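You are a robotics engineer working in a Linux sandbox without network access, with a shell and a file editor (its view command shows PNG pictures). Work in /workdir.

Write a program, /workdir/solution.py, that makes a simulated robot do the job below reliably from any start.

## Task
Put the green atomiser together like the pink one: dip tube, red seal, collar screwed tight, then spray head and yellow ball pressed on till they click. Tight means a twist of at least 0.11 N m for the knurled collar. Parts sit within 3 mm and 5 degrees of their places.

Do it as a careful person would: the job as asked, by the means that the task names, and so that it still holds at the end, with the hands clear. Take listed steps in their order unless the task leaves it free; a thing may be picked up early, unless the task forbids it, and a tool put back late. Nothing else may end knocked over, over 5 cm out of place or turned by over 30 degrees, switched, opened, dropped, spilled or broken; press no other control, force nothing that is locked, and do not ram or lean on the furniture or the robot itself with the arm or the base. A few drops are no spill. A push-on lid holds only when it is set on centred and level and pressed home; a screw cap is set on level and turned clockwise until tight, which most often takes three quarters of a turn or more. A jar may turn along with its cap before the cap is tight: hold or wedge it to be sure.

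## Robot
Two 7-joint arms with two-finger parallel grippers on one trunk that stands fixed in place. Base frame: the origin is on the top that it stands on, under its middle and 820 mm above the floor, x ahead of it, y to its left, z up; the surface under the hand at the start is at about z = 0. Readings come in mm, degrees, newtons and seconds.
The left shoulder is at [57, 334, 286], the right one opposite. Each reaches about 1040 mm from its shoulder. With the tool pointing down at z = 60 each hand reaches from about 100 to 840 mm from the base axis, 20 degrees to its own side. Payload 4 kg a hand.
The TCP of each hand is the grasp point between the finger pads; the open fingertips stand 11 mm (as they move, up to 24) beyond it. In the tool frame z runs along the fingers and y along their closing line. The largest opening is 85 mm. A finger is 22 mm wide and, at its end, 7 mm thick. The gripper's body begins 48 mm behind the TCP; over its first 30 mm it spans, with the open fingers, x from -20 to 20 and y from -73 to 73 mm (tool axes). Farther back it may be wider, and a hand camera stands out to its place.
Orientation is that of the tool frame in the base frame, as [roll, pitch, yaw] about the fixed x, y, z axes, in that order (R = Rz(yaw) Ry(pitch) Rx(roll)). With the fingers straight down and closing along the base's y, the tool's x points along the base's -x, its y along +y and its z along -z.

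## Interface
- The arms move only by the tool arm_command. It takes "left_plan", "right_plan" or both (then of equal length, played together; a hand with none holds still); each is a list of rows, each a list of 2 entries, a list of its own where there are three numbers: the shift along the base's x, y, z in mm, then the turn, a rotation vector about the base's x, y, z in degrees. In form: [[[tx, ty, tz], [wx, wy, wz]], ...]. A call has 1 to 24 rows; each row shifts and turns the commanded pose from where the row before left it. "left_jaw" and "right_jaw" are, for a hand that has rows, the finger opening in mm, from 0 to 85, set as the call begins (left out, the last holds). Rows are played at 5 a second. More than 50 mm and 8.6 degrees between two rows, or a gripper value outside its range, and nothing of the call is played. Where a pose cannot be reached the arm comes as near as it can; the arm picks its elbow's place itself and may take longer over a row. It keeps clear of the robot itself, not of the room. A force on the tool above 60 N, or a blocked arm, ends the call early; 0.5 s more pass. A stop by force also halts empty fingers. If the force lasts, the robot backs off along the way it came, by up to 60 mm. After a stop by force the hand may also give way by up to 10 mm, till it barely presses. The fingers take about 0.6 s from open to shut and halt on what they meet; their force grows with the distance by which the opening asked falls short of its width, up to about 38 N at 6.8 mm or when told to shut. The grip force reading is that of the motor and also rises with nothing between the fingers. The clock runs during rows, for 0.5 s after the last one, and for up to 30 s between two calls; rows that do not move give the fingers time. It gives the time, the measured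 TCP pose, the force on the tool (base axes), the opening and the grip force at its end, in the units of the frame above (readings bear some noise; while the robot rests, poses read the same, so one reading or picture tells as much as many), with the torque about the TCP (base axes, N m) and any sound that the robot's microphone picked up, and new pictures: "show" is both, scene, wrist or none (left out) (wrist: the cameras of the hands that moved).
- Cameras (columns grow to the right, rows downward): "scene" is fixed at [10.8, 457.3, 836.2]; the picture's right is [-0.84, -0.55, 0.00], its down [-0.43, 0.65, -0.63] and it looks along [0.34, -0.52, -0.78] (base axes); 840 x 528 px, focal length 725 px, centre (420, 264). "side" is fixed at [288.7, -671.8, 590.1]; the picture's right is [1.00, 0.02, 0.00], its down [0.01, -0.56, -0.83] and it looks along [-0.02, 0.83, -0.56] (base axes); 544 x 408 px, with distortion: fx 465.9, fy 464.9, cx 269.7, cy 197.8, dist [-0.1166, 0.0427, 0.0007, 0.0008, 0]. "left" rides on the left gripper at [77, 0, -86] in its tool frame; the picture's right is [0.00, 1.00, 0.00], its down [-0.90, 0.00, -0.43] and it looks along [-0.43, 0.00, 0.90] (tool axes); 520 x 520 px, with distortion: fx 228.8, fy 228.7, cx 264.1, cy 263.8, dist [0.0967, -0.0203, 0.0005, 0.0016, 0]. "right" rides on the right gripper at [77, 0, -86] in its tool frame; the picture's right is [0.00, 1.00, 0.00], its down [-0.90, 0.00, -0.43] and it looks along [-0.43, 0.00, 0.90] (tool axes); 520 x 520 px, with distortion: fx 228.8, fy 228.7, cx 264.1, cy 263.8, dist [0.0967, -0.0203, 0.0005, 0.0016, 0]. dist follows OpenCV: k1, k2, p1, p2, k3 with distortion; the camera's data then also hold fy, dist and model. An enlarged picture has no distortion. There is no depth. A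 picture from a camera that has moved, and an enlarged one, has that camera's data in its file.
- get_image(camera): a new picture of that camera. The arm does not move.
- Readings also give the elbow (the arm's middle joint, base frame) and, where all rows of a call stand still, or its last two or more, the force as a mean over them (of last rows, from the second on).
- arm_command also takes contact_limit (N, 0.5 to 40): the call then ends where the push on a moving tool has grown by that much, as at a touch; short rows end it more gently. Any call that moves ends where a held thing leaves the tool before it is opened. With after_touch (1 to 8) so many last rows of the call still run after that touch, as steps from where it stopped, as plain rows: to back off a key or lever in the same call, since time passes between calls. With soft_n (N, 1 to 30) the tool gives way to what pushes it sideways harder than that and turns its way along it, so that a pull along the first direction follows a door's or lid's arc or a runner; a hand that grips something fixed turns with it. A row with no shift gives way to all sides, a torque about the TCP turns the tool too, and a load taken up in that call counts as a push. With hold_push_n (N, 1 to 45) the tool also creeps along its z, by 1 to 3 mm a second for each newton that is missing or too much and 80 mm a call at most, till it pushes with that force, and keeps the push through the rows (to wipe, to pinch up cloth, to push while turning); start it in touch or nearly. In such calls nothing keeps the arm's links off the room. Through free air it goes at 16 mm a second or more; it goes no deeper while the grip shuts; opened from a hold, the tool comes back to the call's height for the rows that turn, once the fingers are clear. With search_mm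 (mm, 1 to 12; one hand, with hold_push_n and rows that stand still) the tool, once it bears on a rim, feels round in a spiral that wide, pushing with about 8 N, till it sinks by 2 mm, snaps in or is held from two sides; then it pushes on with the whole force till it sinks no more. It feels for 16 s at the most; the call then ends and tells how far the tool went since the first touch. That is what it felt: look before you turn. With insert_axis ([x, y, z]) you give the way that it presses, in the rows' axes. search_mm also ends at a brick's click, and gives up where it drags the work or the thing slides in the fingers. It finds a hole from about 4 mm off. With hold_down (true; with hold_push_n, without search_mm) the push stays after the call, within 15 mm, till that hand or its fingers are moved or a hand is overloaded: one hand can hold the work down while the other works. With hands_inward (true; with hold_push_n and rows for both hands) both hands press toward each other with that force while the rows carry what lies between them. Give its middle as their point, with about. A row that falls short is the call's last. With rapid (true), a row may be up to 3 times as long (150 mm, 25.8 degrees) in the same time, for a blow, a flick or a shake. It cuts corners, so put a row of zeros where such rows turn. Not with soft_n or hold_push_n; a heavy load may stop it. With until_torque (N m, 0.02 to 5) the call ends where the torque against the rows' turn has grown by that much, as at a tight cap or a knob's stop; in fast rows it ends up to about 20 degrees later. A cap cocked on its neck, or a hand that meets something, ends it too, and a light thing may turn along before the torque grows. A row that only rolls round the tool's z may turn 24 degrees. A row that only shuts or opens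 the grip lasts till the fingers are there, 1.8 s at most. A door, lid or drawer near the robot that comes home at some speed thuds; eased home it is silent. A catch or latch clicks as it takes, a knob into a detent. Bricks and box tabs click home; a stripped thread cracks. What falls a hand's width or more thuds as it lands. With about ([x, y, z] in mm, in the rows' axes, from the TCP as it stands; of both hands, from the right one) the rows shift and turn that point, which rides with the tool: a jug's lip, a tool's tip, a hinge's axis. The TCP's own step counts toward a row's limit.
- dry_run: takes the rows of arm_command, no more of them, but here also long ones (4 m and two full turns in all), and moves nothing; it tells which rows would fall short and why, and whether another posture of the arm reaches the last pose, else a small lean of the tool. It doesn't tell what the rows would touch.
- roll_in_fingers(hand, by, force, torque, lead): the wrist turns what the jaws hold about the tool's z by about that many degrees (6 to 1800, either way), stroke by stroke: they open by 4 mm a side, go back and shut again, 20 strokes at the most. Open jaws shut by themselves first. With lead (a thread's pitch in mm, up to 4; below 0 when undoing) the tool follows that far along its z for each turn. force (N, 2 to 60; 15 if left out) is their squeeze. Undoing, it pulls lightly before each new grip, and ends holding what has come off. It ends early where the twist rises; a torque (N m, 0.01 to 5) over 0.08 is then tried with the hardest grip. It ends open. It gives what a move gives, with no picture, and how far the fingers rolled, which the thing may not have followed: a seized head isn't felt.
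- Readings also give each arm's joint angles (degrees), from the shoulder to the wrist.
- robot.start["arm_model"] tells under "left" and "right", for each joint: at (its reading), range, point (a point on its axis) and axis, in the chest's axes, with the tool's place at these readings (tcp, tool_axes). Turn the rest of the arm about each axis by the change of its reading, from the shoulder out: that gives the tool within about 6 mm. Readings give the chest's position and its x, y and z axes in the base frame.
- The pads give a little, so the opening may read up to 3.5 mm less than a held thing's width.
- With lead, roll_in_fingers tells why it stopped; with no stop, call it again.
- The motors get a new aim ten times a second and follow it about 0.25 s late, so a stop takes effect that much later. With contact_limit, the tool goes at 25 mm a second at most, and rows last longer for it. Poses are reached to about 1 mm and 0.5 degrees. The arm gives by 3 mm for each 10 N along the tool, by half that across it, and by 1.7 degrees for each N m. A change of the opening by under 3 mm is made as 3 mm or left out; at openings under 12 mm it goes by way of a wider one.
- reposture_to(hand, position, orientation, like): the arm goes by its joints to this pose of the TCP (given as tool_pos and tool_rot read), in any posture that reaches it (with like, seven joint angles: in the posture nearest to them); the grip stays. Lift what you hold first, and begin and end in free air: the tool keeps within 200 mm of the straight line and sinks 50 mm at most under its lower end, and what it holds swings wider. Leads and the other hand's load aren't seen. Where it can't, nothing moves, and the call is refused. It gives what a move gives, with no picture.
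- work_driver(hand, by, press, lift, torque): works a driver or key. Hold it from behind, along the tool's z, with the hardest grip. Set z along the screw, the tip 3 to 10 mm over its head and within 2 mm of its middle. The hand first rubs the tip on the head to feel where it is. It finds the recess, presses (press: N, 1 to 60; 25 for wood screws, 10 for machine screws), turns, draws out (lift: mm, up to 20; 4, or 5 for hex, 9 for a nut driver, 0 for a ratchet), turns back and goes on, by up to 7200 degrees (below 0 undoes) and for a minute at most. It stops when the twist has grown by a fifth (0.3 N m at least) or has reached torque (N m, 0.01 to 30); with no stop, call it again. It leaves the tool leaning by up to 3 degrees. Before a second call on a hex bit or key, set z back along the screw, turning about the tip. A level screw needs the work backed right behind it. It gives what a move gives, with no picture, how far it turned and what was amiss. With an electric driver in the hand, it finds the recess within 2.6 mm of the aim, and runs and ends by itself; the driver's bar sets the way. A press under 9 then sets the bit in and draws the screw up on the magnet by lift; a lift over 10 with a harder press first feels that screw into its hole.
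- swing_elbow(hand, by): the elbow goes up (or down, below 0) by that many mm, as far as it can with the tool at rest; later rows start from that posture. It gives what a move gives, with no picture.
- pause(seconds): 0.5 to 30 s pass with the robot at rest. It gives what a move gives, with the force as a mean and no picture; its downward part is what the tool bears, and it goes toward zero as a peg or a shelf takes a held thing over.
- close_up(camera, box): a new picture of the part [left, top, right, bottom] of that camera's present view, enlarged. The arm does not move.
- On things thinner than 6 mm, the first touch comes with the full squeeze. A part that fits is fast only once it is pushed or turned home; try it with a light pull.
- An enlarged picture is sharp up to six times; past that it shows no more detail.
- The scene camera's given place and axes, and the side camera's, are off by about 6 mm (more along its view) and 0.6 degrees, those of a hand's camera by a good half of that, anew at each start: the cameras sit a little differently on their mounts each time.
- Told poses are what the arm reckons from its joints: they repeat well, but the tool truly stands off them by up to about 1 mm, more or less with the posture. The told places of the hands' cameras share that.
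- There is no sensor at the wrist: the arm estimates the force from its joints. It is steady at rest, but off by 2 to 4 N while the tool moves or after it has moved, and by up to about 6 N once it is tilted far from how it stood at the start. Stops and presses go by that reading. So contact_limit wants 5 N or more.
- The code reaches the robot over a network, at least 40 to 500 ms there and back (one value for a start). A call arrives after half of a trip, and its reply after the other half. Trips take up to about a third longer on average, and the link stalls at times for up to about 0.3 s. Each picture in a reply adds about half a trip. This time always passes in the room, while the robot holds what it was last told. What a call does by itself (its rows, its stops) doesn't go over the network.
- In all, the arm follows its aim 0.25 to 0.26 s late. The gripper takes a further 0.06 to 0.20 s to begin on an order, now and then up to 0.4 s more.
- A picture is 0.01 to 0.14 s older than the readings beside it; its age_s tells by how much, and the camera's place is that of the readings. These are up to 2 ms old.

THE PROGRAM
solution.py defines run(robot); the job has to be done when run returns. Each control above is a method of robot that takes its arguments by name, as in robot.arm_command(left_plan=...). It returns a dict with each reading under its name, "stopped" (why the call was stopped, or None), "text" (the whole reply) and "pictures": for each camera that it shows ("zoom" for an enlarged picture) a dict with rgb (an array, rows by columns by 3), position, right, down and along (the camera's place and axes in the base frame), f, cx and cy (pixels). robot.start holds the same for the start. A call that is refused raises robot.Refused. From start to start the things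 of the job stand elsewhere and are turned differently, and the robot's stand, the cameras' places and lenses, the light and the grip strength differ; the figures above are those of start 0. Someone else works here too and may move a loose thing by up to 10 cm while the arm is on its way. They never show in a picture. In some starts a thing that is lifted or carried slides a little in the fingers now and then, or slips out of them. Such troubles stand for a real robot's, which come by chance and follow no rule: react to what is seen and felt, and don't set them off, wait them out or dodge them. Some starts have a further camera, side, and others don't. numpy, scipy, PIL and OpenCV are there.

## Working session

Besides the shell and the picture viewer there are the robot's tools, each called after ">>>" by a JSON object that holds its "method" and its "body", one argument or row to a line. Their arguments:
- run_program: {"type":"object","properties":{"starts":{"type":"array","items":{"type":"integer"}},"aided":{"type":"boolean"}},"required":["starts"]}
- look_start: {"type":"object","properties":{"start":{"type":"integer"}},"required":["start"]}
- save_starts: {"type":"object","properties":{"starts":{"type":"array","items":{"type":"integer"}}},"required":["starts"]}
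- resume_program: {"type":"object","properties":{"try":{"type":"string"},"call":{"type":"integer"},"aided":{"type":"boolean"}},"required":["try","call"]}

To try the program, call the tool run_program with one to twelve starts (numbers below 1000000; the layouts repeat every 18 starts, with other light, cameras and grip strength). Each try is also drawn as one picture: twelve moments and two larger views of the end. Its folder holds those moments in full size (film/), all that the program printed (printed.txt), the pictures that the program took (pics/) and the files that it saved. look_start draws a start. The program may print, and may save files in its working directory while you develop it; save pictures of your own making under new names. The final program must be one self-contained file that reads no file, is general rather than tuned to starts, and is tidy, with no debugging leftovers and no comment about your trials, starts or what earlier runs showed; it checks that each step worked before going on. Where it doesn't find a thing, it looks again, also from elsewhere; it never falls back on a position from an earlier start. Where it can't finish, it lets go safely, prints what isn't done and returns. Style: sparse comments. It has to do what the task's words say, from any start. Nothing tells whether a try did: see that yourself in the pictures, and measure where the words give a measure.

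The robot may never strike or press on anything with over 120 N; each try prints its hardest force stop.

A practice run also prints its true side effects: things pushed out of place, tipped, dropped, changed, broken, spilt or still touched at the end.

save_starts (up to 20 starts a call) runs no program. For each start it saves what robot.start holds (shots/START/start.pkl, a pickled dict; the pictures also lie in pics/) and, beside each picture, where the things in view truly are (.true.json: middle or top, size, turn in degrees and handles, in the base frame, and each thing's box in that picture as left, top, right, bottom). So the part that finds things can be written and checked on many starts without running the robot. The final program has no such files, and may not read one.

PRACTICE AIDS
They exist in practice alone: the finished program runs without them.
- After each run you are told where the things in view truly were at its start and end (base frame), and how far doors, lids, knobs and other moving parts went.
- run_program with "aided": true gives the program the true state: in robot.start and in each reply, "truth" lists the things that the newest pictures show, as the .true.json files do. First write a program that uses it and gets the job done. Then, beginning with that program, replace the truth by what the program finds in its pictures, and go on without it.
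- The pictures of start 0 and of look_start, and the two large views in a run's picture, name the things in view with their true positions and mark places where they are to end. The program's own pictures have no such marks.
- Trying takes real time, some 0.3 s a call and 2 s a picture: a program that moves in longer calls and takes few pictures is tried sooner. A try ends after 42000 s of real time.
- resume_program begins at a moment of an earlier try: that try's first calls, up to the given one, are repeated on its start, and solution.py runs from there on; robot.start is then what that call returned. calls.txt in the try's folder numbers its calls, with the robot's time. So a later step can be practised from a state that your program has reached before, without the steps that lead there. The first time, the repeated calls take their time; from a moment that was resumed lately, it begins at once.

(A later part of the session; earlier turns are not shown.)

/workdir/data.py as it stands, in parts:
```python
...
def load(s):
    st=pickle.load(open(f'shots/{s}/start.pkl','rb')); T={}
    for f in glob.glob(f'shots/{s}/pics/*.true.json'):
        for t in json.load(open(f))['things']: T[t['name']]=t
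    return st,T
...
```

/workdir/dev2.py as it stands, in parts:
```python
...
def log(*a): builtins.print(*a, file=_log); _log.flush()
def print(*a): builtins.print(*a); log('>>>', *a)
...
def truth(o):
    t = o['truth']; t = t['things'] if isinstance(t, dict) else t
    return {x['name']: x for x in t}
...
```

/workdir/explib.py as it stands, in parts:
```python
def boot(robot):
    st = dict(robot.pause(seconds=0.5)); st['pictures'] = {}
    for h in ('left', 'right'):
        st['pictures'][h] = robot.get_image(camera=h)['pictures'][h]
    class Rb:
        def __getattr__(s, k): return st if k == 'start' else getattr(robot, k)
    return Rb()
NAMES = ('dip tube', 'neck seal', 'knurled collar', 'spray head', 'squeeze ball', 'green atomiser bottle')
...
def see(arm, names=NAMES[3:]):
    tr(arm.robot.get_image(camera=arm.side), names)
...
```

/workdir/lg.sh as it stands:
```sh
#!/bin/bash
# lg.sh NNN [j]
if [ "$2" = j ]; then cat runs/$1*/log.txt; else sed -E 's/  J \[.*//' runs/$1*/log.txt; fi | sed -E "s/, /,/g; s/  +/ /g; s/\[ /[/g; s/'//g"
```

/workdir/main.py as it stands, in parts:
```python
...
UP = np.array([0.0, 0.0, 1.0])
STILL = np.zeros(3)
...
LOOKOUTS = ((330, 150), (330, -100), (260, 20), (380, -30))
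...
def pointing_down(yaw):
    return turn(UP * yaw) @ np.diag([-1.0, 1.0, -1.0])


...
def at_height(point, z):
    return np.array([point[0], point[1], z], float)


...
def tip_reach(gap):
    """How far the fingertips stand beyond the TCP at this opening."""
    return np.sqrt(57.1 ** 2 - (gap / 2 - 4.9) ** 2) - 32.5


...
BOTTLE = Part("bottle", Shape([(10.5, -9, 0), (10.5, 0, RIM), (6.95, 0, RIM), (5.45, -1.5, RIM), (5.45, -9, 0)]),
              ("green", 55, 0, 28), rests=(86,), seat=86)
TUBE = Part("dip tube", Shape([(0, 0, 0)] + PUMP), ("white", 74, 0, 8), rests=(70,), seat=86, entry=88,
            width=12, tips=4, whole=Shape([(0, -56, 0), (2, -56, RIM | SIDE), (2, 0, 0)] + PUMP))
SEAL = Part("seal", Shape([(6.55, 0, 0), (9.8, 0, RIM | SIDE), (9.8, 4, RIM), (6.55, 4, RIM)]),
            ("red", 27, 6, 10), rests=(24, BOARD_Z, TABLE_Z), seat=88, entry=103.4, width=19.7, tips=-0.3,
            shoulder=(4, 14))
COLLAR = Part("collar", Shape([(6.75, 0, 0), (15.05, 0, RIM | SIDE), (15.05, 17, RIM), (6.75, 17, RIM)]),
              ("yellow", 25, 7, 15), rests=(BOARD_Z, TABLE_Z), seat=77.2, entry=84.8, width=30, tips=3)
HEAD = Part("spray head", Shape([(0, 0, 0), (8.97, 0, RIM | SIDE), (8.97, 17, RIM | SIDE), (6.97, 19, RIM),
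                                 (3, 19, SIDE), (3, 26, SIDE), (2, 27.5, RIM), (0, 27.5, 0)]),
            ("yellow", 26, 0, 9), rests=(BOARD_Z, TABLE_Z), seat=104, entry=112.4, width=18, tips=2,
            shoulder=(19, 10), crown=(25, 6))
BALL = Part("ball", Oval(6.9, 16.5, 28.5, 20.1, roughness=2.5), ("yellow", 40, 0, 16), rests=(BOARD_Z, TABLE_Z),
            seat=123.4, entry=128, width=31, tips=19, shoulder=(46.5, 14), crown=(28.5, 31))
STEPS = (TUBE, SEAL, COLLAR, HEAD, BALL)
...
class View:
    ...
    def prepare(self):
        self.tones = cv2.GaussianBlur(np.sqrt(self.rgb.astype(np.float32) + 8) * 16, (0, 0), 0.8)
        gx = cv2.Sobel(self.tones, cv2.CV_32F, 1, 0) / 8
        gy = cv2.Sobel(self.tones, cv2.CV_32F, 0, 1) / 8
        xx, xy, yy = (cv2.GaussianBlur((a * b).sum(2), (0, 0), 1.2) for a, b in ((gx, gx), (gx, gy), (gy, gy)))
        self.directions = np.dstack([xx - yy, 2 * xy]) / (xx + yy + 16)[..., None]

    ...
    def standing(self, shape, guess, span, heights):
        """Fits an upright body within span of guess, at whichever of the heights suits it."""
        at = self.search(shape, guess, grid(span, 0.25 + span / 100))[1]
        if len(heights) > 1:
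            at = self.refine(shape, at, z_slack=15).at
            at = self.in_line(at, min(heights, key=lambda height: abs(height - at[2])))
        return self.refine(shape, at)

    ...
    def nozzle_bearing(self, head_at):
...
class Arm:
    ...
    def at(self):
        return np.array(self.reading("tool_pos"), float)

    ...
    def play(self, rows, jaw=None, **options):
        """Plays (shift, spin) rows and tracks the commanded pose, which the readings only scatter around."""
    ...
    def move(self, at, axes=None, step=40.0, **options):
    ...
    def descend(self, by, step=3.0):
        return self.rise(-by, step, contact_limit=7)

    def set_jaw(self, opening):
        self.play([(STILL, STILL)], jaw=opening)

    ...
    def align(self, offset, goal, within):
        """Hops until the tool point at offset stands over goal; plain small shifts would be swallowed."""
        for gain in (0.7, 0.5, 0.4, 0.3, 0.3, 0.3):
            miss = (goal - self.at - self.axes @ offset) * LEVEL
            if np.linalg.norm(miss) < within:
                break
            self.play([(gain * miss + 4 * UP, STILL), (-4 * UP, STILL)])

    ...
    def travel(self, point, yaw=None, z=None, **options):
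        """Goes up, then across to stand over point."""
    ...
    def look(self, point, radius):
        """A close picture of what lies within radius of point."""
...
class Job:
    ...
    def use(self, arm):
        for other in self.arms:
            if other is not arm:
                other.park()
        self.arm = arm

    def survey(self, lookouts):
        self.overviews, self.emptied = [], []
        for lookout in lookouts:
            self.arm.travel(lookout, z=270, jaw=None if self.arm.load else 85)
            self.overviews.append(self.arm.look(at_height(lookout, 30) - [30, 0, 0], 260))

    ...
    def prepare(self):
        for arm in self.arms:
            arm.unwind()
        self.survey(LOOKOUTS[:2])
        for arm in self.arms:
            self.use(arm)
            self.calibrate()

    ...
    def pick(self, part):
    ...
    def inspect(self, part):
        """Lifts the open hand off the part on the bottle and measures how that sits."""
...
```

```bash
cd /workdir && ./lg.sh 023_start47 | awk '/== pick spray/{f=1} f' | cut -c1-230 | head -90
```

```text
== pick spray head
 spot v1 spray head [(0.52,204,237),(0.25,300,-8),(0.21,251,-11),(0.19,192,259)]
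 spot v2 spray head [(0.87,276,-104),(0.47,236,-175),(0.23,286,-43),(0.19,261,-41)]
#130 271s r [273.5,-23.0,214.9] y-0 F [-1,0,1] gap 43.5 
#131 275s r [329.8,-540.6,269.3] y-70 F [-1,0,1] gap 43.5 
#132 280s l [275.4,-104.9,216.7] y-0 F [0,0,0] gap 85.1 
 T p tube [274,-23,72] y-86 t0; k seal [274,-22,90] y-73 t0; collar [273,-23,86] y-130 t0; y head [269,-109,26] y-85 t0; e ball [232,-186,36] y-85 t0; bottle [273,-23,49] y-85 t0
 fit v28 spray head [273.5 -108.06 11.27] tool [2.25 -3.52 205.42] lean [0. -0.] sup 0.86 zs15
 fit v28 spray head [273.31 -108.06 12. ] tool [2.44 -3.52 204.69] lean [0. -0.] sup 0.86 zs0
#134 283s l {jaw: 32.0} [275.7,-104.8,215.3] y-0 F [0,1,0] gap 31.7 
 dry 5.4522247307310465 True
#136 284s l [272.4,-109.3,215.5] y5 F [-1,1,0] gap 31.7 
#137 285s l [273.0,-109.8,74.1] y5 F [-2,0,1] gap 32.0 
 T p tube [274,-23,72] y-86 t0; k seal [274,-22,90] y-73 t0; collar [273,-23,86] y-130 t0; y head [269,-109,26] y-85 t0; e ball [232,-186,36] y-85 t0; bottle [273,-23,49] y-85 t0
 fit v29 spray head [273.55 -107.76 11.98] tool [-0.73 1.77 62.12] lean [0. -0.] sup 0.92 zs15
 fit v29 spray head [273.54 -107.76 12. ] tool [-0.72 1.77 62.11] lean [0. -0.] sup 0.91 zs0
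#139 286s l [273.0,-108.7,74.2] y5 F [-2,0,-1] gap 31.7 
#140 287s l [273.8,-107.2,74.2] y5 F [-1,0,1] gap 31.7 
#141 288s l [273.8,-107.5,74.2] y5 F [-1,0,1] gap 31.7 
#142 291s l {cl: 7} [273.6,-107.4,37.3] y5 F [0,0,1] gap 31.7 
#143 292s l {jaw: 0.0} [273.8,-107.7,38.2] y5 F [-1,0,2] gap 17.9 
#144 293s l [273.6,-108.0,58.5] y5 F [-2,0,1] gap 17.9 
== set_on spray head 5.4522247307310465
#145 294s l [273.0,-107.6,215.5] y5 F [0,1,-1] gap 0.0 stopped in row 4 (left hand): the held thing left the tool; the commanded pose is now the measured one 
>>> the spray head slipped out of the fingers; trying again
== pick spray head
#146 296s l {jaw: 85.0} [329.2,149.2,270.4] y-0 F [-2,-1,1] gap 84.8 
 T p tube [274,-23,72] y-86 t0; k seal [274,-22,90] y-73 t0; collar [273,-23,86] y-130 t0; y head [270,-108,26] y-91 t0; e ball [232,-186,36] y-85 t0; bottle [273,-23,49] y-85 t0
#148 299s l {jaw: 85.0} [329.2,-101.3,269.8] y-0 F [-1,1,0] gap 84.8 
 T p tube [274,-23,72] y-86 t0; k seal [274,-22,90] y-73 t0; collar [273,-23,86] y-130 t0; y head [270,-108,26] y-91 t0; e ball [232,-186,36] y-85 t0; bottle [273,-23,49] y-85 t0
 spot v30 spray head [(0.33,285,-50),(0.25,298,-12),(0.23,265,-65),(0.18,249,-16)]
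 spot v31 spray head [(0.85,273,-108),(0.5,236,-181),(0.29,270,9),(0.24,286,-11)]
#150 300s l [271.6,-109.2,214.6] y-0 F [0,0,1] gap 84.8 
 T p tube [274,-23,72] y-86 t0; k seal [274,-22,90] y-73 t0; collar [273,-23,86] y-130 t0; y head [270,-108,26] y-91 t0; e ball [232,-186,36] y-85 t0; bottle [273,-23,49] y-85 t0
 fit v32 spray head [273.9 -108.04 11.5 ] tool [-1.59 0.81 203.11] lean [0. -0.] sup 0.94 zs15
 fit v32 spray head [273.76 -108.05 12. ] tool [-1.45 0.8 202.61] lean [0. -0.] sup 0.93 zs0
#152 302s l {jaw: 32.0} [272.1,-109.3,215.1] y-0 F [0,0,0] gap 32.3 
 dry -0.6620029298188967 True
#154 303s l [272.7,-109.0,215.1] y-1 F [-1,1,1] gap 32.3 
#155 304s l [272.7,-109.2,72.7] y-1 F [0,0,1] gap 32.3 
 T p tube [274,-23,72] y-86 t0; k seal [274,-22,90] y-73 t0; collar [273,-23,86] y-130 t0; y head [270,-108,26] y-91 t0; e ball [232,-186,36] y-85 t0; bottle [273,-23,49] y-85 t0
 fit v33 spray head [273.91 -107.91 11.58] tool [-0.98 1.31 61.12] lean [0. -0.] sup 0.92 zs15
 fit v33 spray head [273.68 -107.92 11.99] tool [-0.75 1.3 60.71] lean [-0. -0.] sup 0.91 zs0
#157 306s l [273.8,-108.7,73.5] y-1 F [-3,0,0] gap 32.3 
#158 307s l [273.6,-107.9,73.9] y-1 F [0,1,1] gap 32.3 
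#159 309s l {cl: 7} [273.4,-108.3,38.1] y-1 F [0,-1,1] gap 32.3 
#160 310s l {jaw: 0.0} [273.5,-108.5,38.4] y-1 F [0,-1,1] gap 17.9 
#161 311s l [273.2,-108.5,58.1] y-1 F [0,0,0] gap 17.9 
== set_on spray head -0.6620029298188967
#162 313s l [273.5,-107.8,205.2] y-1 F [-2,-1,1] gap 0.0 stopped in row 4 (left hand): the held thing left the tool; the commanded pose is now the measured one 
>>> the spray head slipped out of the fingers; trying again
== pick spray head
#163 314s l [273.4,-107.9,215.8] y-1 F [-1,0,0] gap 0.0 
#164 316s l {jaw: 85.0} [328.7,149.2,270.2] y-0 F [-2,0,1] gap 84.8 
 T p tube [274,-23,72] y-86 t0; k seal [274,-22,90] y-73 t0; collar [273,-23,86] y-130 t0; y head [253,-97,19] y-118 t90; e ball [232,-186,36] y-85 t0; bottle [273,-22,49] y-85 t0
#166 319s l {jaw: 85.0} [328.9,-99.9,270.9] y-0 F [-1,-1,-1] gap 84.8 
 T p tube [274,-23,72] y-86 t0; k seal [274,-22,90] y-73 t0; collar [273,-23,86] y-130 t0; y head [253,-97,19] y-118 t90; e ball [232,-186,36] y-85 t0; bottle [273,-22,49] y-85 t0
 spot v34 spray head [(0.33,286,-50),(0.24,299,-13),(0.23,266,-81),(0.19,249,-16)]
 spot v35 spray head [(0.81,259,-96),(0.5,236,-181),(0.29,275,11),(0.24,286,-12)]
#168 321s l [258.1,-97.2,215.8] y-0 F [0,-1,1] gap 84.8 
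 T p tube [274,-23,72] y-86 t0; k seal [274,-22,90] y-73 t0; collar [273,-23,86] y-130 t0; y head [253,-97,19] y-118 t90; e ball [232,-186,36] y-85 t0; bottle [273,-22,49] y-85 t0
 fit v36 spray head [260.67 -96.65 13.71] tool [-1.15 0.92 202.1 ] lean [-0. 0.] sup 0.30 zs15
 fit v36 spray head [261.04 -96.65 12. ] tool [-1.51 0.92 203.81] lean [0. -0.] sup 0.29 zs0
#170 323s l [235.0,-182.4,215.2] y-0 F [0,-1,0] gap 84.8 
 T p tube [274,-23,72] y-86 t0; k seal [274,-22,90] y-73 t0; collar [273,-23,86] y-130 t0; y head [253,-97,19] y-118 t90; e ball [232,-186,36] y-85 t0; bottle [273,-22,49] y-85 t0
 fit v37 spray head [236.17 -193.11 11.96] tool [0.19 -11.06 203.23] lean [0. 0.] sup 0.18 zs15
 fit v37 spray head [236.14 -193.11 12. ] tool [0.22 -11.06 203.18] lean [0. 0.] sup 0.19 zs0
#172 325s l {jaw: 85.0} [258.9,19.5,270.6] y-0 F [0,0,1] gap 84.8 
 T p tube [274,-23,72] y-86 t0; k seal [274,-22,90] y-73 t0; collar [273,-23,86] y-130 t0; y head [253,-97,19] y-118 t90; e ball [232,-186,36] y-85 t0; bottle [273,-22,49] y-85 t0
#174 328s l {jaw: 85.0} [378.7,-31.4,271.3] y-0 F [-1,0,0] gap 84.8 
 T p tube [274,-23,72] y-86 t0; k seal [274,-22,90] y-73 t0; collar [273,-23,86] y-130 t0; y head [253,-97,19] y-118 t90; e ball [232,-186,36] y-85 t0; bottle [273,-22,49] y-85 t0
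 spot v38 spray head [(0.79,258,-94),(0.49,231,-181),(0.35,295,-46),(0.33,238,-209)]
 spot v39 spray head [(0.83,259,-95),(0.5,234,-182),(0.3,222,-204),(0.25,255,-11)]
#176 330s l [258.0,-95.4,215.4] y-0 F [-1,0,0] gap 84.8 
 T p tube [274,-23,72] y-86 t0; k seal [274,-22,90] y-73 t0; collar [273,-23,86] y-130 t0; y head [253,-97,19] y-118 t90; e ball [232,-186,36] y-85 t0; bottle [273,-22,49] y-85 t0
 fit v40 spray head [261.06 -96.9 13.03] tool [-1.66 -1.13 202.38] lean [0. 0.] sup 0.26 zs15
 fit v40 spray head [261.24 -96.89 12. ] tool [-1.82 -1.12 203.42] lean [-0. 0.] sup 0.28 zs0
#178 332s l [233.1,-182.8,214.8] y-0 F [-1,0,0] gap 84.8 
 T p tube [274,-23,72] y-86 t0; k seal [274,-22,90] y-73 t0; collar [273,-23,86] y-130 t0; y head [253,-97,19] y-118 t90; e ball [232,-186,36] y-85 t0; bottle [273,-22,49] y-85 t0
 fit v41 spray head [237.72 -193.65 12.2 ] tool [-3.28 -11.53 202.59] lean [-0. 0.] sup 0.16 zs15
 fit v41 spray head [237.97 -193.71 12. ] tool [-3.53 -11.58 202.79] lean [0. 0.] sup 0.16 zs0
#180 333s l [237.5,-209.4,215.1] y-0 F [0,0,-1] gap 84.8 
 T p tube [274,-23,72] y-86 t0; k seal [274,-22,90] y-73 t0; collar [273,-23,86] y-130 t0; y head [253,-97,19] y-118 t90; e ball [232,-186,36] y-85 t0; bottle [273,-22,49] y-85 t0
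 fit v42 spray head [239.24 -191.42 12.58] tool [-0.56 17.63 202.55] lean [0. 0.] sup 0.20 zs15
 fit v42 spray head [239.38 -191.41 12. ] tool [-0.69 17.65 203.14] lean [0. 0.] sup 0.20 zs0
>>> Stopped: the spray head was not found. Not done: spray head,ball.
#182 334s l [237.6,-209.2,215.5] y-0 F [-1,0,0] gap 84.8 
#183 339s l [328.5,539.0,270.3] y70 F [-1,-1,1] gap 84.8 
```

```bash
cd /workdir && ./lg.sh 023_start46 | awk '/== pick spray/{f=1} /== pick ball/{f=0} f' | sed -E 's/p tube.*y head/head/; s/; e ball.*//' | grep -v spot | cut -c1-200 | head -90
```

```text
== pick spray head
#123 255s r [302.5,-70.1,215.3] y-0 F [0,-1,-1] gap 45.1 
#124 258s r [329.7,-541.6,270.3] y-70 F [0,-1,-1] gap 45.1 
#125 263s l [288.7,-154.6,214.2] y0 F [0,0,-1] gap 85.0 
 T head [285,-154,26] y-95 t0
 fit v28 spray head [288.08 -154.04 11.89] tool [-0.09 0.21 202.31] lean [0. 0.] sup 0.95 zs15
 fit v28 spray head [288.05 -154.04 12. ] tool [-0.06 0.21 202.2 ] lean [0. 0.] sup 0.95 zs0
#127 266s l {jaw: 32.0} [288.6,-154.6,213.8] y0 F [0,0,-1] gap 31.8 
 dry -4.179490825276588 True
#129 266s l [287.1,-154.9,212.9] y-4 F [1,0,0] gap 31.8 
#130 268s l [287.2,-156.0,71.7] y-4 F [-1,0,0] gap 31.8 
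 T head [285,-154,26] y-95 t0
 fit v29 spray head [288.13 -153.64 12.06] tool [-0.97 2.31 59.64] lean [0. 0.] sup 0.92 zs15
 fit v29 spray head [288.16 -153.64 12. ] tool [-1.01 2.32 59.7 ] lean [0. 0.] sup 0.92 zs0
#132 269s l [288.0,-153.5,71.9] y-4 F [0,1,-1] gap 31.8 
#133 271s l {cl: 7} [287.7,-153.5,37.7] y-4 F [0,1,0] gap 31.8 
#134 272s l {jaw: 0.0} [287.8,-153.4,37.6] y-4 F [1,1,-1] gap 17.8 
#135 273s l [288.3,-153.4,58.0] y-4 F [0,0,-2] gap 17.8 
== set_on spray head -4.179490825276588
#136 275s l [288.0,-153.2,213.0] y-4 F [0,2,-1] gap 17.8 
#137 276s l [303.1,-70.3,213.6] y-4 F [0,0,0] gap 17.8 
 T head [300,-70,201] y-94 t0
 fit v30 collar [302.75 -69.76 77.19] tool [-0.09 0.28 136.41] lean [0. 0.] sup 0.86 zs0
#139 277s l [301.4,-71.1,149.9] y-4 F [1,1,-1] gap 17.8 
 T head [298,-71,138] y-94 t0
 fit v31 spray head [302.05 -70.74 124.79] tool [-0.71 0.32 25.11] lean [0.2 0.2] sup 0.96 HELD
#141 279s l [301.4,-71.7,141.6] y-4 F [0,1,-1] gap 17.8 
#142 280s l [301.1,-70.4,141.6] y-4 F [0,1,0] gap 17.8 
#143 281s l [302.4,-70.0,141.5] y-4 F [0,1,0] gap 17.8 
#144 283s l {cl: 7} [302.6,-70.5,137.0] y-4 F [0,0,1] gap 17.8 TOUCH 
== press_on spray head
#145 284s l [302.5,-70.5,137.0] y-4 F [1,0,4] gap 17.8 
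#146 284s l [302.5,-70.4,136.9] y-4 F [0,-1,7] gap 17.8 
#147 285s l [302.4,-70.1,136.4] y-4 F [0,-2,10] gap 17.8 
#148 286s l [302.4,-70.1,136.3] y-4 F [0,-1,13] gap 17.8 
#149 287s l [302.5,-70.0,135.9] y-4 F [-1,-1,16] gap 17.8 
#150 288s l [302.5,-70.0,135.6] y-4 F [-2,0,20] gap 17.8 
#151 288s l [302.4,-70.1,134.6] y-4 F [-1,0,22] gap 17.8 
#152 289s l [302.6,-69.9,133.9] y-4 F [0,2,25] gap 17.8 
#153 290s l [302.7,-70.2,132.1] y-4 F [-1,0,24] gap 17.8 
#154 291s l [302.5,-70.0,130.8] y-4 F [0,0,25] gap 17.8 
#155 292s l [302.7,-70.1,128.1] y-4 F [-1,0,23] gap 17.8 
#156 293s l [302.8,-70.1,126.5] y-4 F [-1,1,23] gap 17.8 
#157 294s l [302.8,-69.7,126.5] y-4 F [1,-2,6] gap 17.8 
#158 295s l {jaw: 32.0} [302.7,-69.6,126.5] y-4 F [0,1,0] gap 31.5 
#159 297s l [301.9,-67.8,170.2] y-4 F [0,2,-1] gap 31.5 
 T head [300,-70,122] y-95 t1
 fit v32 spray head [302.79 -69.75 108.87] tool [-1.13 -2.2 61.32] lean [1. 0.1] sup 0.95 zs2.5
#161 298s l [303.7,-69.6,169.4] y-4 F [0,2,-1] gap 31.5 
#162 299s l [303.6,-69.8,169.7] y-4 F [0,0,-1] gap 31.5 
#163 301s l {cl: 7} [302.5,-69.4,155.9] y-4 F [0,0,1] gap 31.5 
#164 302s l {jaw: 10.0} [302.9,-69.7,156.1] y-4 F [-1,0,1] gap 9.1 
#165 303s l [302.9,-69.6,154.0] y-4 F [-2,1,0] gap 9.1 
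#166 304s l [302.8,-69.8,151.9] y-4 F [0,2,0] gap 9.1 
#167 304s l [302.8,-70.2,151.1] y-4 F [0,2,4] gap 9.1 
#168 305s l [302.8,-70.1,151.0] y-4 F [1,1,6] gap 9.1 
#169 306s l [302.8,-70.1,150.9] y-4 F [0,2,10] gap 9.1 
#170 307s l [302.8,-69.9,150.8] y-4 F [0,1,13] gap 9.1 
#171 308s l [302.8,-69.9,150.8] y-4 F [0,2,16] gap 9.1 
#172 308s l [302.9,-70.0,150.7] y-4 F [-1,2,20] gap 9.1 
#173 309s l [302.9,-70.1,150.6] y-4 F [0,2,23] gap 9.1 
#174 310s l [303.0,-69.7,150.5] y-4 F [0,2,27] gap 9.1 
#175 311s l [303.0,-69.7,150.3] y-4 F [0,2,28] gap 9.4 
#176 312s l [302.7,-69.7,146.7] y-4 F [-1,1,1] gap 9.1 stopped in row 1 (left hand): the force on the tool passed its limit at 60 N (the readings are from after the stop); the commanded pose is now th
#177 313s l [302.7,-69.7,146.7] y-4 F [-1,1,1] gap 9.1 [stops so far: 1,the hardest at 60 N] 
#178 314s l {jaw: 32.0} [302.6,-69.7,147.8] y-4 F [-1,1,0] gap 32.5 [stops so far: 1,the hardest at 60 N] 
#179 315s l [302.6,-69.2,173.8] y-4 F [-1,1,0] gap 32.5 [stops so far: 1,the hardest at 60 N] 
 T head [300,-70,118] y-95 t0
 fit v33 spray head [303.04 -69.79 104.07] tool [0.01 -0.07 69.73] lean [0.3 0.3] sup 0.95 zs2.5
== straighten spray head
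 fit v33 collar [302.99 -69.77 77.21] tool [0.25 0.13 96.59] lean [0. 0.] sup 0.76 zs0
```

```bash
cd /workdir && for s in 40 57; do ./lg.sh 023_start$s | awk '/== pick spray/{f=1} /== pick ball/{f=0} f' | sed -E 's/p tube.*y head/head/; s/; e ball.*//' | grep -E "^ T|==|dry|heard|HELD|zs2.5|jaw" | cut -c1-160; done
```

```text
== pick spray head
 T head [298,-116,26] y-83 t0
#134 318s l {jaw: 32.0} [301.7,-114.8,216.1] y0 F [0,-1,2] gap 32.4 
 dry 7.6093205261717 True
 T head [298,-116,26] y-83 t0
#141 327s l {jaw: 0.0} [301.3,-116.5,38.7] y8 F [1,1,2] gap 18.0 
== set_on spray head 7.6093205261717
 T head [294,-31,203] y-83 t0
 T head [293,-32,142] y-89 t0
 fit v31 spray head [296.71 -32.49 128.1 ] tool [-0.44 -0.15 26. ] lean [0.6 -0.1] sup 0.90 HELD
== press_on spray head
#162 353s l [297.2,-31.3,125.3] y8 F [-1,1,23] gap 17.6 [heard: snap] 
#164 356s l {jaw: 32.0} [297.2,-31.3,125.2] y8 F [1,2,1] gap 32.4 
 T head [293,-31,118] y-94 t0
 fit v32 spray head [297.42 -31.11 103.75] tool [-0.57 0.31 70.95] lean [0.4 -0.2] sup 0.94 zs2.5
== straighten spray head
== pick spray head
 T head [320,-121,26] y-84 t0
#127 297s l {jaw: 32.0} [321.4,-116.0,215.7] y0 F [0,-1,-1] gap 31.6 
 dry 6.8980325927299475 True
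 T head [320,-121,26] y-84 t0
#134 306s l {jaw: 0.0} [324.1,-119.7,38.8] y7 F [1,1,0] gap 17.9 
== set_on spray head 6.8980325927299475
 T head [316,-35,203] y-96 t0
 T head [317,-34,142] y-96 t0
 fit v31 spray head [321.66 -33.78 128.41] tool [-0.01 0.16 25.99] lean [0.5 -0.2] sup 0.95 HELD
== press_on spray head
#151 327s l [321.4,-34.2,131.0] y7 tilt0.8,0.2 F [-1,1,15] gap 17.6 [heard: snap] 
#153 330s l {jaw: 32.0} [321.5,-34.3,130.7] y7 F [-2,0,0] gap 31.6 
 T head [317,-35,118] y-96 t0
 fit v32 spray head [321.42 -34.31 103.9 ] tool [-1.44 0.39 66.99] lean [-0.3 0.1] sup 0.94 zs2.5
== straighten spray head
```

```bash
cd /workdir && cat > mk.py <<'EOF'
# mk.py RUN exp.py : builds solution.py for a resume experiment
import sys,re
L=open(f'runs/{sys.argv[1]}/log.txt').read().split('\n')
M={l.split()[1]:l for l in L if 'MOUNT' in l and 'None' not in l}
g=lambda l:re.findall(r'\[([^\]]*)\]',l)
pre=f'''
def jobof(robot):
    job = Job(boot(robot)); L, R = job.arms
    L.mount = np.array([{g(M['left'])[0]}]); R.mount = np.array([{g(M['right'])[0]}])
    job.centre = np.array({[float(x) for x in g(M['right'])[1].split()]})
    return job, L, R
'''
open('solution.py','w').write(''.join(open(f).read() for f in ('main.py','dev2.py','explib.py'))+pre+open(sys.argv[2]).read())
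EOF
cat > exp30.py <<'EOF'
def run(robot):
    job, L, R = jobof(robot)
    job.arm = arm = L
    job.stack = [BOTTLE, TUBE, SEAL, COLLAR]
    for by in (12, 40, -40):
        fit, view = job.inspect(HEAD)
        b = view.nozzle_bearing(fit.at); log('BEARING', b)
        goal = at_height(fit.at, HEAD.seat + 6 + tip_reach(18))
        arm.move(at_height(goal, arm.aim[2]), pointing_down(b - 180))
        arm.descend(arm.at[2] - goal[2], step=5)
        arm.align(STILL, goal, 0.4)
        arm.set_jaw(0)
        o = arm.play([(STILL, UP * by / 4)] * 4); log('TQ', o['left_ft_torque'])
        see(arm, NAMES)
        arm.set_jaw(32)
    fit, view = job.inspect(HEAD)
    log('BEARING', view.nozzle_bearing(fit.at))
    # the pink one
    t = truth(robot.get_image(camera='scene'))
    log(list(t))
    p = [v for k, v in t.items() if 'pink' in k][0]; log(p)
    arm.travel(p['centre'])
    v = arm.look(at_height(p['centre'], 135), 50)
    f = v.standing(BALL.shape, at_height(p['centre'], BALL.seat), 25, [BALL.seat])
    log('PINK', v.nozzle_bearing(at_height(f.at, HEAD.seat)))
EOF
python3 mk.py 023_start57 exp30.py; grep -n "^15[2-6]" runs/023_start57/calls.txt | cut -c1-150; python3 - <<'EOF'
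import pickle
s=pickle.load(open('/workdir/shots/0/start.pkl','rb'))
for j in s['arm_model']['left']['joints'] if 'joints' in s['arm_model']['left'] else []: print(j)
print(s['arm_model']['left'].keys())
EOF
```

```text
152:152 328.2 s arm_command
153:153 330.3 s arm_command
154:154 331.9 s arm_command
155:155 332.2 s close_up
156:156 334.1 s arm_command
dict_keys(['at', 'range', 'point', 'axis', 'slides', 'tcp', 'tool_axes'])
```

>>> {"method": "resume_program", "body": {
  "try": "023_start57",
  "call": 153,
  "aided": true
}}

```text
start 57: the program ran to its end; ended at 381 s after 41 calls; force stops 0; side effects: none; picture: runs/024_start57/film.png
truly, at the start (base frame, mm): dip tube middle [351.0, 189.0, 56.0], turned -84.0 degrees; neck seal middle [318.0, 261.0, 26.0], turned -84.0 degrees; knurled collar middle [236.0, 227.0, 21.0], turned -84.0 degrees; spray head middle [320.0, -121.0, 26.0], turned -84.0 degrees; squeeze ball middle [284.0, -199.0, 36.0], turned -84.0 degrees; wax warmer plug middle [643.0, 258.0, 260.0], turned -84.0 degrees; roller heater lid middle [492.0, 407.0, 102.0], turned to -0.0 degrees (shut 0.0, open 95.0); roller heater plug middle [617.0, 486.0, 260.0], turned -84.0 degrees; roller heater switch middle [431.0, 324.0, 28.0], turned to -0.0 degrees (shut 0.0, open 50.0); ring box middle [623.0, -168.0, 497.0], turned -82.0 degrees; ring box lid middle [622.0, -168.0, 519.0], turned to -0.0 degrees (shut 0.0, open 115.0); hair dryer switch middle [316.0, 435.0, 48.0], turned to -0.0 degrees (shut 0.0, open 50.0); roller heater middle [492.0, 407.0, 35.0], turned -84.0 degrees; finished pink atomiser middle [388.0, -184.0, 92.0], turned -84.0 degrees; wax warmer cord middle [628.0, 267.0, 83.0]; wax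 heat dial middle [421.0, 172.0, 40.0], turned to 0.0 degrees (shut 0.0, open 140.0)
truly, at the end (base frame, mm): dip tube middle [321.0, -35.0, 72.0], turned -82.0 degrees; neck seal middle [321.0, -35.0, 90.0], turned -84.0 degrees; knurled collar middle [321.0, -35.0, 86.0], turned -116.0 degrees; spray head middle [317.0, -36.0, 118.0], turned -85.0 degrees; squeeze ball middle [284.0, -199.0, 36.0], turned -84.0 degrees; finished pink atomiser middle [388.0, -184.0, 92.0], turned -84.0 degrees; lavender oil bottle pump middle [462.0, -533.0, 157.0], slid to -0.0 (shut 0.0, open 14.0); nail lamp button middle [568.0, -78.0, 109.0], slid to -0.0 (shut 0.0, open 3.0); green atomiser bottle middle [321.0, -35.0, 49.0], turned -85.0 degrees; lavender oil bottle middle [468.0, -532.0, 67.0], turned -84.0 degrees; curling wand switch middle [328.0, -362.0, 44.0], turned to -0.0 degrees (shut 0.0, open 50.0); curling wand cord middle [582.0, -249.0, 49.0]; rechargeable cell middle [433.0, -351.0, 8.0], turned -64.0 degrees; curling wand middle [344.0, -460.0, 18.0], turned -83.0 degrees; toothbrush charger middle [587.0, -201.0, 17.0], turned -84.0 degrees; nail lamp middle [541.0, -25.0, 53.0], turned -84.0 degrees
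truly, parts that move: roller heater lid turns from 0 (shut) to 95 (open) degrees: -0 at the start, -0 to -0 on the way, -0 at the end; roller heater switch turns from 0 (shut) to 50 (open) degrees: -0 at the start, -0 to -0 on the way, -0 at the end; ring box lid turns from 0 (shut) to 115 (open) degrees: -0 at the start, -0 to -0 on the way, -0 at the end; hair dryer switch turns from 0 (shut) to 50 (open) degrees: -0 at the start, -0 to -0 on the way, -0 at the end; wax heat dial turns from 0 (shut) to 140 (open) degrees: 0 at the start, 0 to 0 on the way, 0 at the end; make-up lamp switch turns from 0 (shut) to 50 (open) degrees: 50 at the start, 50 to 50 on the way, 50 at the end; ultrasonic cleaner lid turns from 0 (shut) to 100 (open) degrees: -0 at the start, -0 to -0 on the way, -0 at the end; cleaner start button slides from 0 (shut) to 3 (open) mm: -0 at the start, -0 to -0 on the way, -0 at the end
```

```bash
cd /workdir && ./lg.sh 024_start57 | grep -E "BEAR|TQ|^ T|PINK|fit|pink" | cut -c1-260; python3 - <<'EOF'
import pickle
s=pickle.load(open('/workdir/shots/0/start.pkl','rb'))
print(s['arm_model']['left']['range']);print(s['arm_model']['left']['point'])
EOF
cat sheet.py; python3 sheet.py 024_start57 s500 1 3 5
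```

```text
 T p tube [321,-35,72] y-81 t0; k seal [321,-34,90] y-83 t0; collar [321,-35,86] y-115 t0; y head [317,-35,118] y-96 t0; e ball [284,-199,36] y-84 t0; bottle [321,-35,49] y-84 t0
 fit v1 spray head [321.46 -34.44 104.19] tool [-1.22 -0.11 66.62] lean [-0.3 0.1] sup 0.94 zs2.5
BEARING 173.67904764017828
TQ [0.0,0.09,-0.18]
 T tube [321,-36,72] y-79 t0; seal [321,-35,90] y-81 t0; llar [321,-36,86] y-113 t0; head [317,-36,118] y-84 t0; ball [284,-199,36] y-84 t0; ttle [321,-36,49] y-82 t0
 T p tube [321,-36,72] y-79 t0; k seal [321,-35,90] y-81 t0; collar [321,-36,86] y-113 t0; y head [317,-36,118] y-84 t0; e ball [284,-199,36] y-84 t0; bottle [321,-36,49] y-82 t0
 fit v2 spray head [321.36 -35.02 104.07] tool [0.11 -0.21 70.53] lean [-0.1 -0.1] sup 0.93 zs2.5
BEARING 185.92621607910925
TQ [0.1,0.08,-0.05]
 T tube [321,-35,72] y-77 t0; seal [320,-35,90] y-79 t0; llar [321,-35,87] y-112 t0; head [318,-38,118] y-44 t1; ball [284,-199,36] y-84 t0; ttle [321,-35,49] y-81 t0
 T p tube [321,-35,72] y-77 t0; k seal [321,-35,90] y-79 t0; collar [321,-35,86] y-112 t0; y head [318,-38,118] y-44 t1; e ball [284,-199,36] y-84 t0; bottle [321,-35,49] y-81 t0
 fit v3 spray head [321.81 -34.44 104.12] tool [-1.17 -0.41 70.18] lean [0. -0.6] sup 0.95 zs2.5
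BEARING 226.13162937562794
TQ [-0.09,-0.02,-0.15]
 T tube [321,-35,72] y-82 t0; seal [321,-35,90] y-84 t0; llar [321,-35,86] y-116 t0; head [317,-36,118] y-85 t0; ball [284,-199,36] y-84 t0; ttle [321,-35,49] y-85 t0
 T p tube [321,-35,72] y-82 t0; k seal [321,-35,90] y-84 t0; collar [321,-35,86] y-116 t0; y head [317,-36,118] y-85 t0; e ball [284,-199,36] y-84 t0; bottle [321,-35,49] y-85 t0
 fit v4 spray head [321.15 -34.39 103.85] tool [0.42 0.38 70.15] lean [-0.2 -0.1] sup 0.94 zs2.5
BEARING 185.37051689815394
[dip tube,neck seal,knurled collar,spray head,squeeze ball,green atomiser bottle,lavender oil bottle pump,atomiser work board,finished pink atomiser,lavender oil bottle,nail lamp button,wax heat dial,nail lamp,curling wand,curling wand switch,wax warmer]
{name: finished pink atomiser,centre: [388.0,-184.0,92.0],size: [52.0,60.0,160.0],yaw: -84.0,tilt: 0,foot_top_z: [12.0,172.0]}
 T p tube [321,-35,72] y-82 t0; k seal [321,-35,90] y-84 t0; collar [321,-35,86] y-116 t0; y head [317,-36,118] y-85 t0; e ball [284,-199,36] y-84 t0; bottle [321,-35,49] y-85 t0
 fit v5 ball [389.72 -182.6 123.4 ] tool [-2.84 0.41 90.39] lean [0. 0.] sup 0.95 zs0
PINK 185.79417399153664
[[-175.0, 175.0], [-126.0, 126.0], [-175.0, 175.0], [2.0, 145.0], [-175.0, 175.0], [-117.0, 117.0], [-175.0, 175.0]]
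[[60.0, 330.0, -128.3], [56.8, 334.3, 0.0], [150.1, 412.0, 171.9], [244.2, 480.4, 347.4], [395.0, 338.2, 325.1], [473.2, 267.9, 311.9], [473.2, 267.7, 144.4]]
import sys,glob,cv2,numpy as np
d=glob.glob(f'runs/{sys.argv[1]}*')[0]
a=sys.argv[2:]; size=400; cols=5
if a and a[0].startswith('s'): size=int(a[0][1:]); cols=max(1,1600//size); a=a[1:]
fs=[f'{d}/fit{int(n):03d}.jpg' for n in a] if a else sorted(glob.glob(d+'/fit*.jpg'))
ims=[cv2.resize(cv2.imread(f),(size,size),interpolation=cv2.INTER_AREA) for f in fs]
cols=min(cols,len(ims))
while len(ims)%cols: ims.append(np.zeros_like(ims[0]))
cv2.imwrite('v/a.png',np.vstack([np.hstack(ims[i:i+cols]) for i in range(0,len(ims),cols)]))
```

View /workdir/v/a.png

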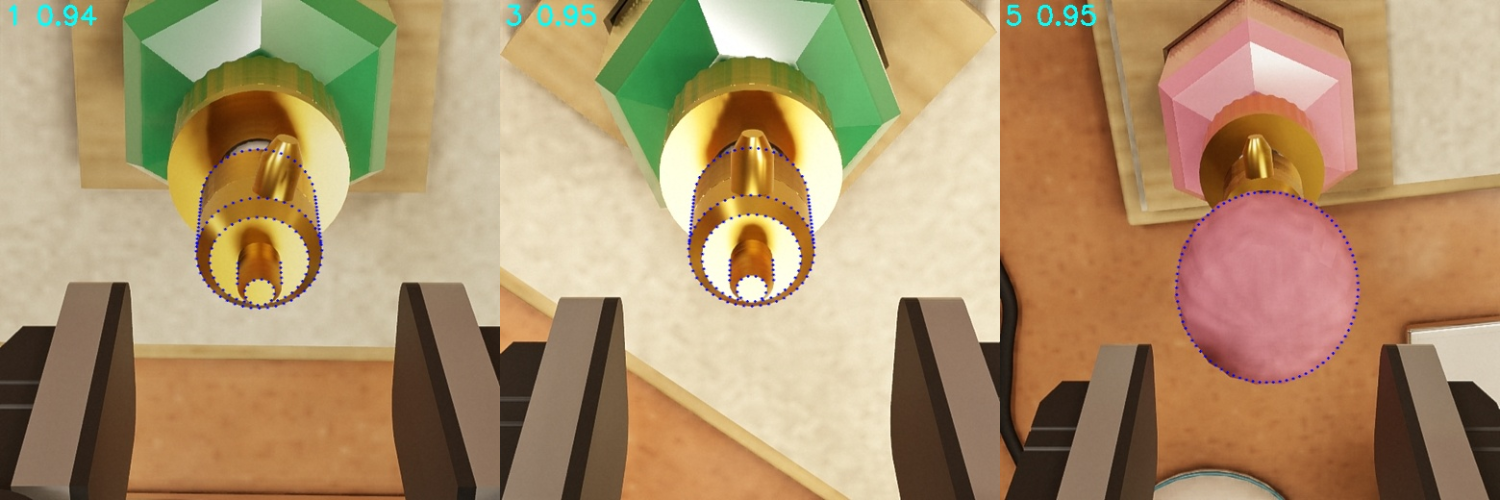

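```bash
cd /workdir && cat > exp31.py <<'EOF'
import json
def run(robot):
    job = Job(robot)
    job.prepare()
    rng = np.random.default_rng(int(abs(job.centre[0] * 1000)))
    job.use(job.arms[1]); job.survey(LOOKOUTS[:2])
    for part in STEPS:
        try:
            job.pick(part)
            arm = job.arm
            f = rng.uniform(0.1, 0.85)
            arm.travel(job.taken_from * (1 - f) + job.centre * f + rng.normal(0, 4, 3))
            log('DROP', part.name, f, arm.at)
            arm.load = None
            o = arm.play([(STILL, STILL)] * 8, jaw=60)
        except Retry as e:
            log('RETRY', e)
    job.use(job.arms[1]); job.survey(LOOKOUTS[:2])
    t = truth(robot.get_image(camera='scene'))
    t.update(truth(robot.get_image(camera='right')))
    rec = {'over': [v.n for v in job.overviews], 'parts': {}}
    for part, name in zip(STEPS, NAMES):
        if name not in t: log('LOST', name); continue
        log('LANDED', name, t[name])
        c = np.array(t[name]['centre'], float)
        if not 120 < c[0] < 480: continue
        job.arm.travel(c)
        v = job.arm.look(c, 70 if part is TUBE else 50)
        rec['parts'][part.name] = dict(t[name], view=v.n)
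    json.dump(rec, open('rec.json', 'w'))
EOF
cat main.py dev2.py explib.py exp31.py > solution.py
```

```text
(no output)
```

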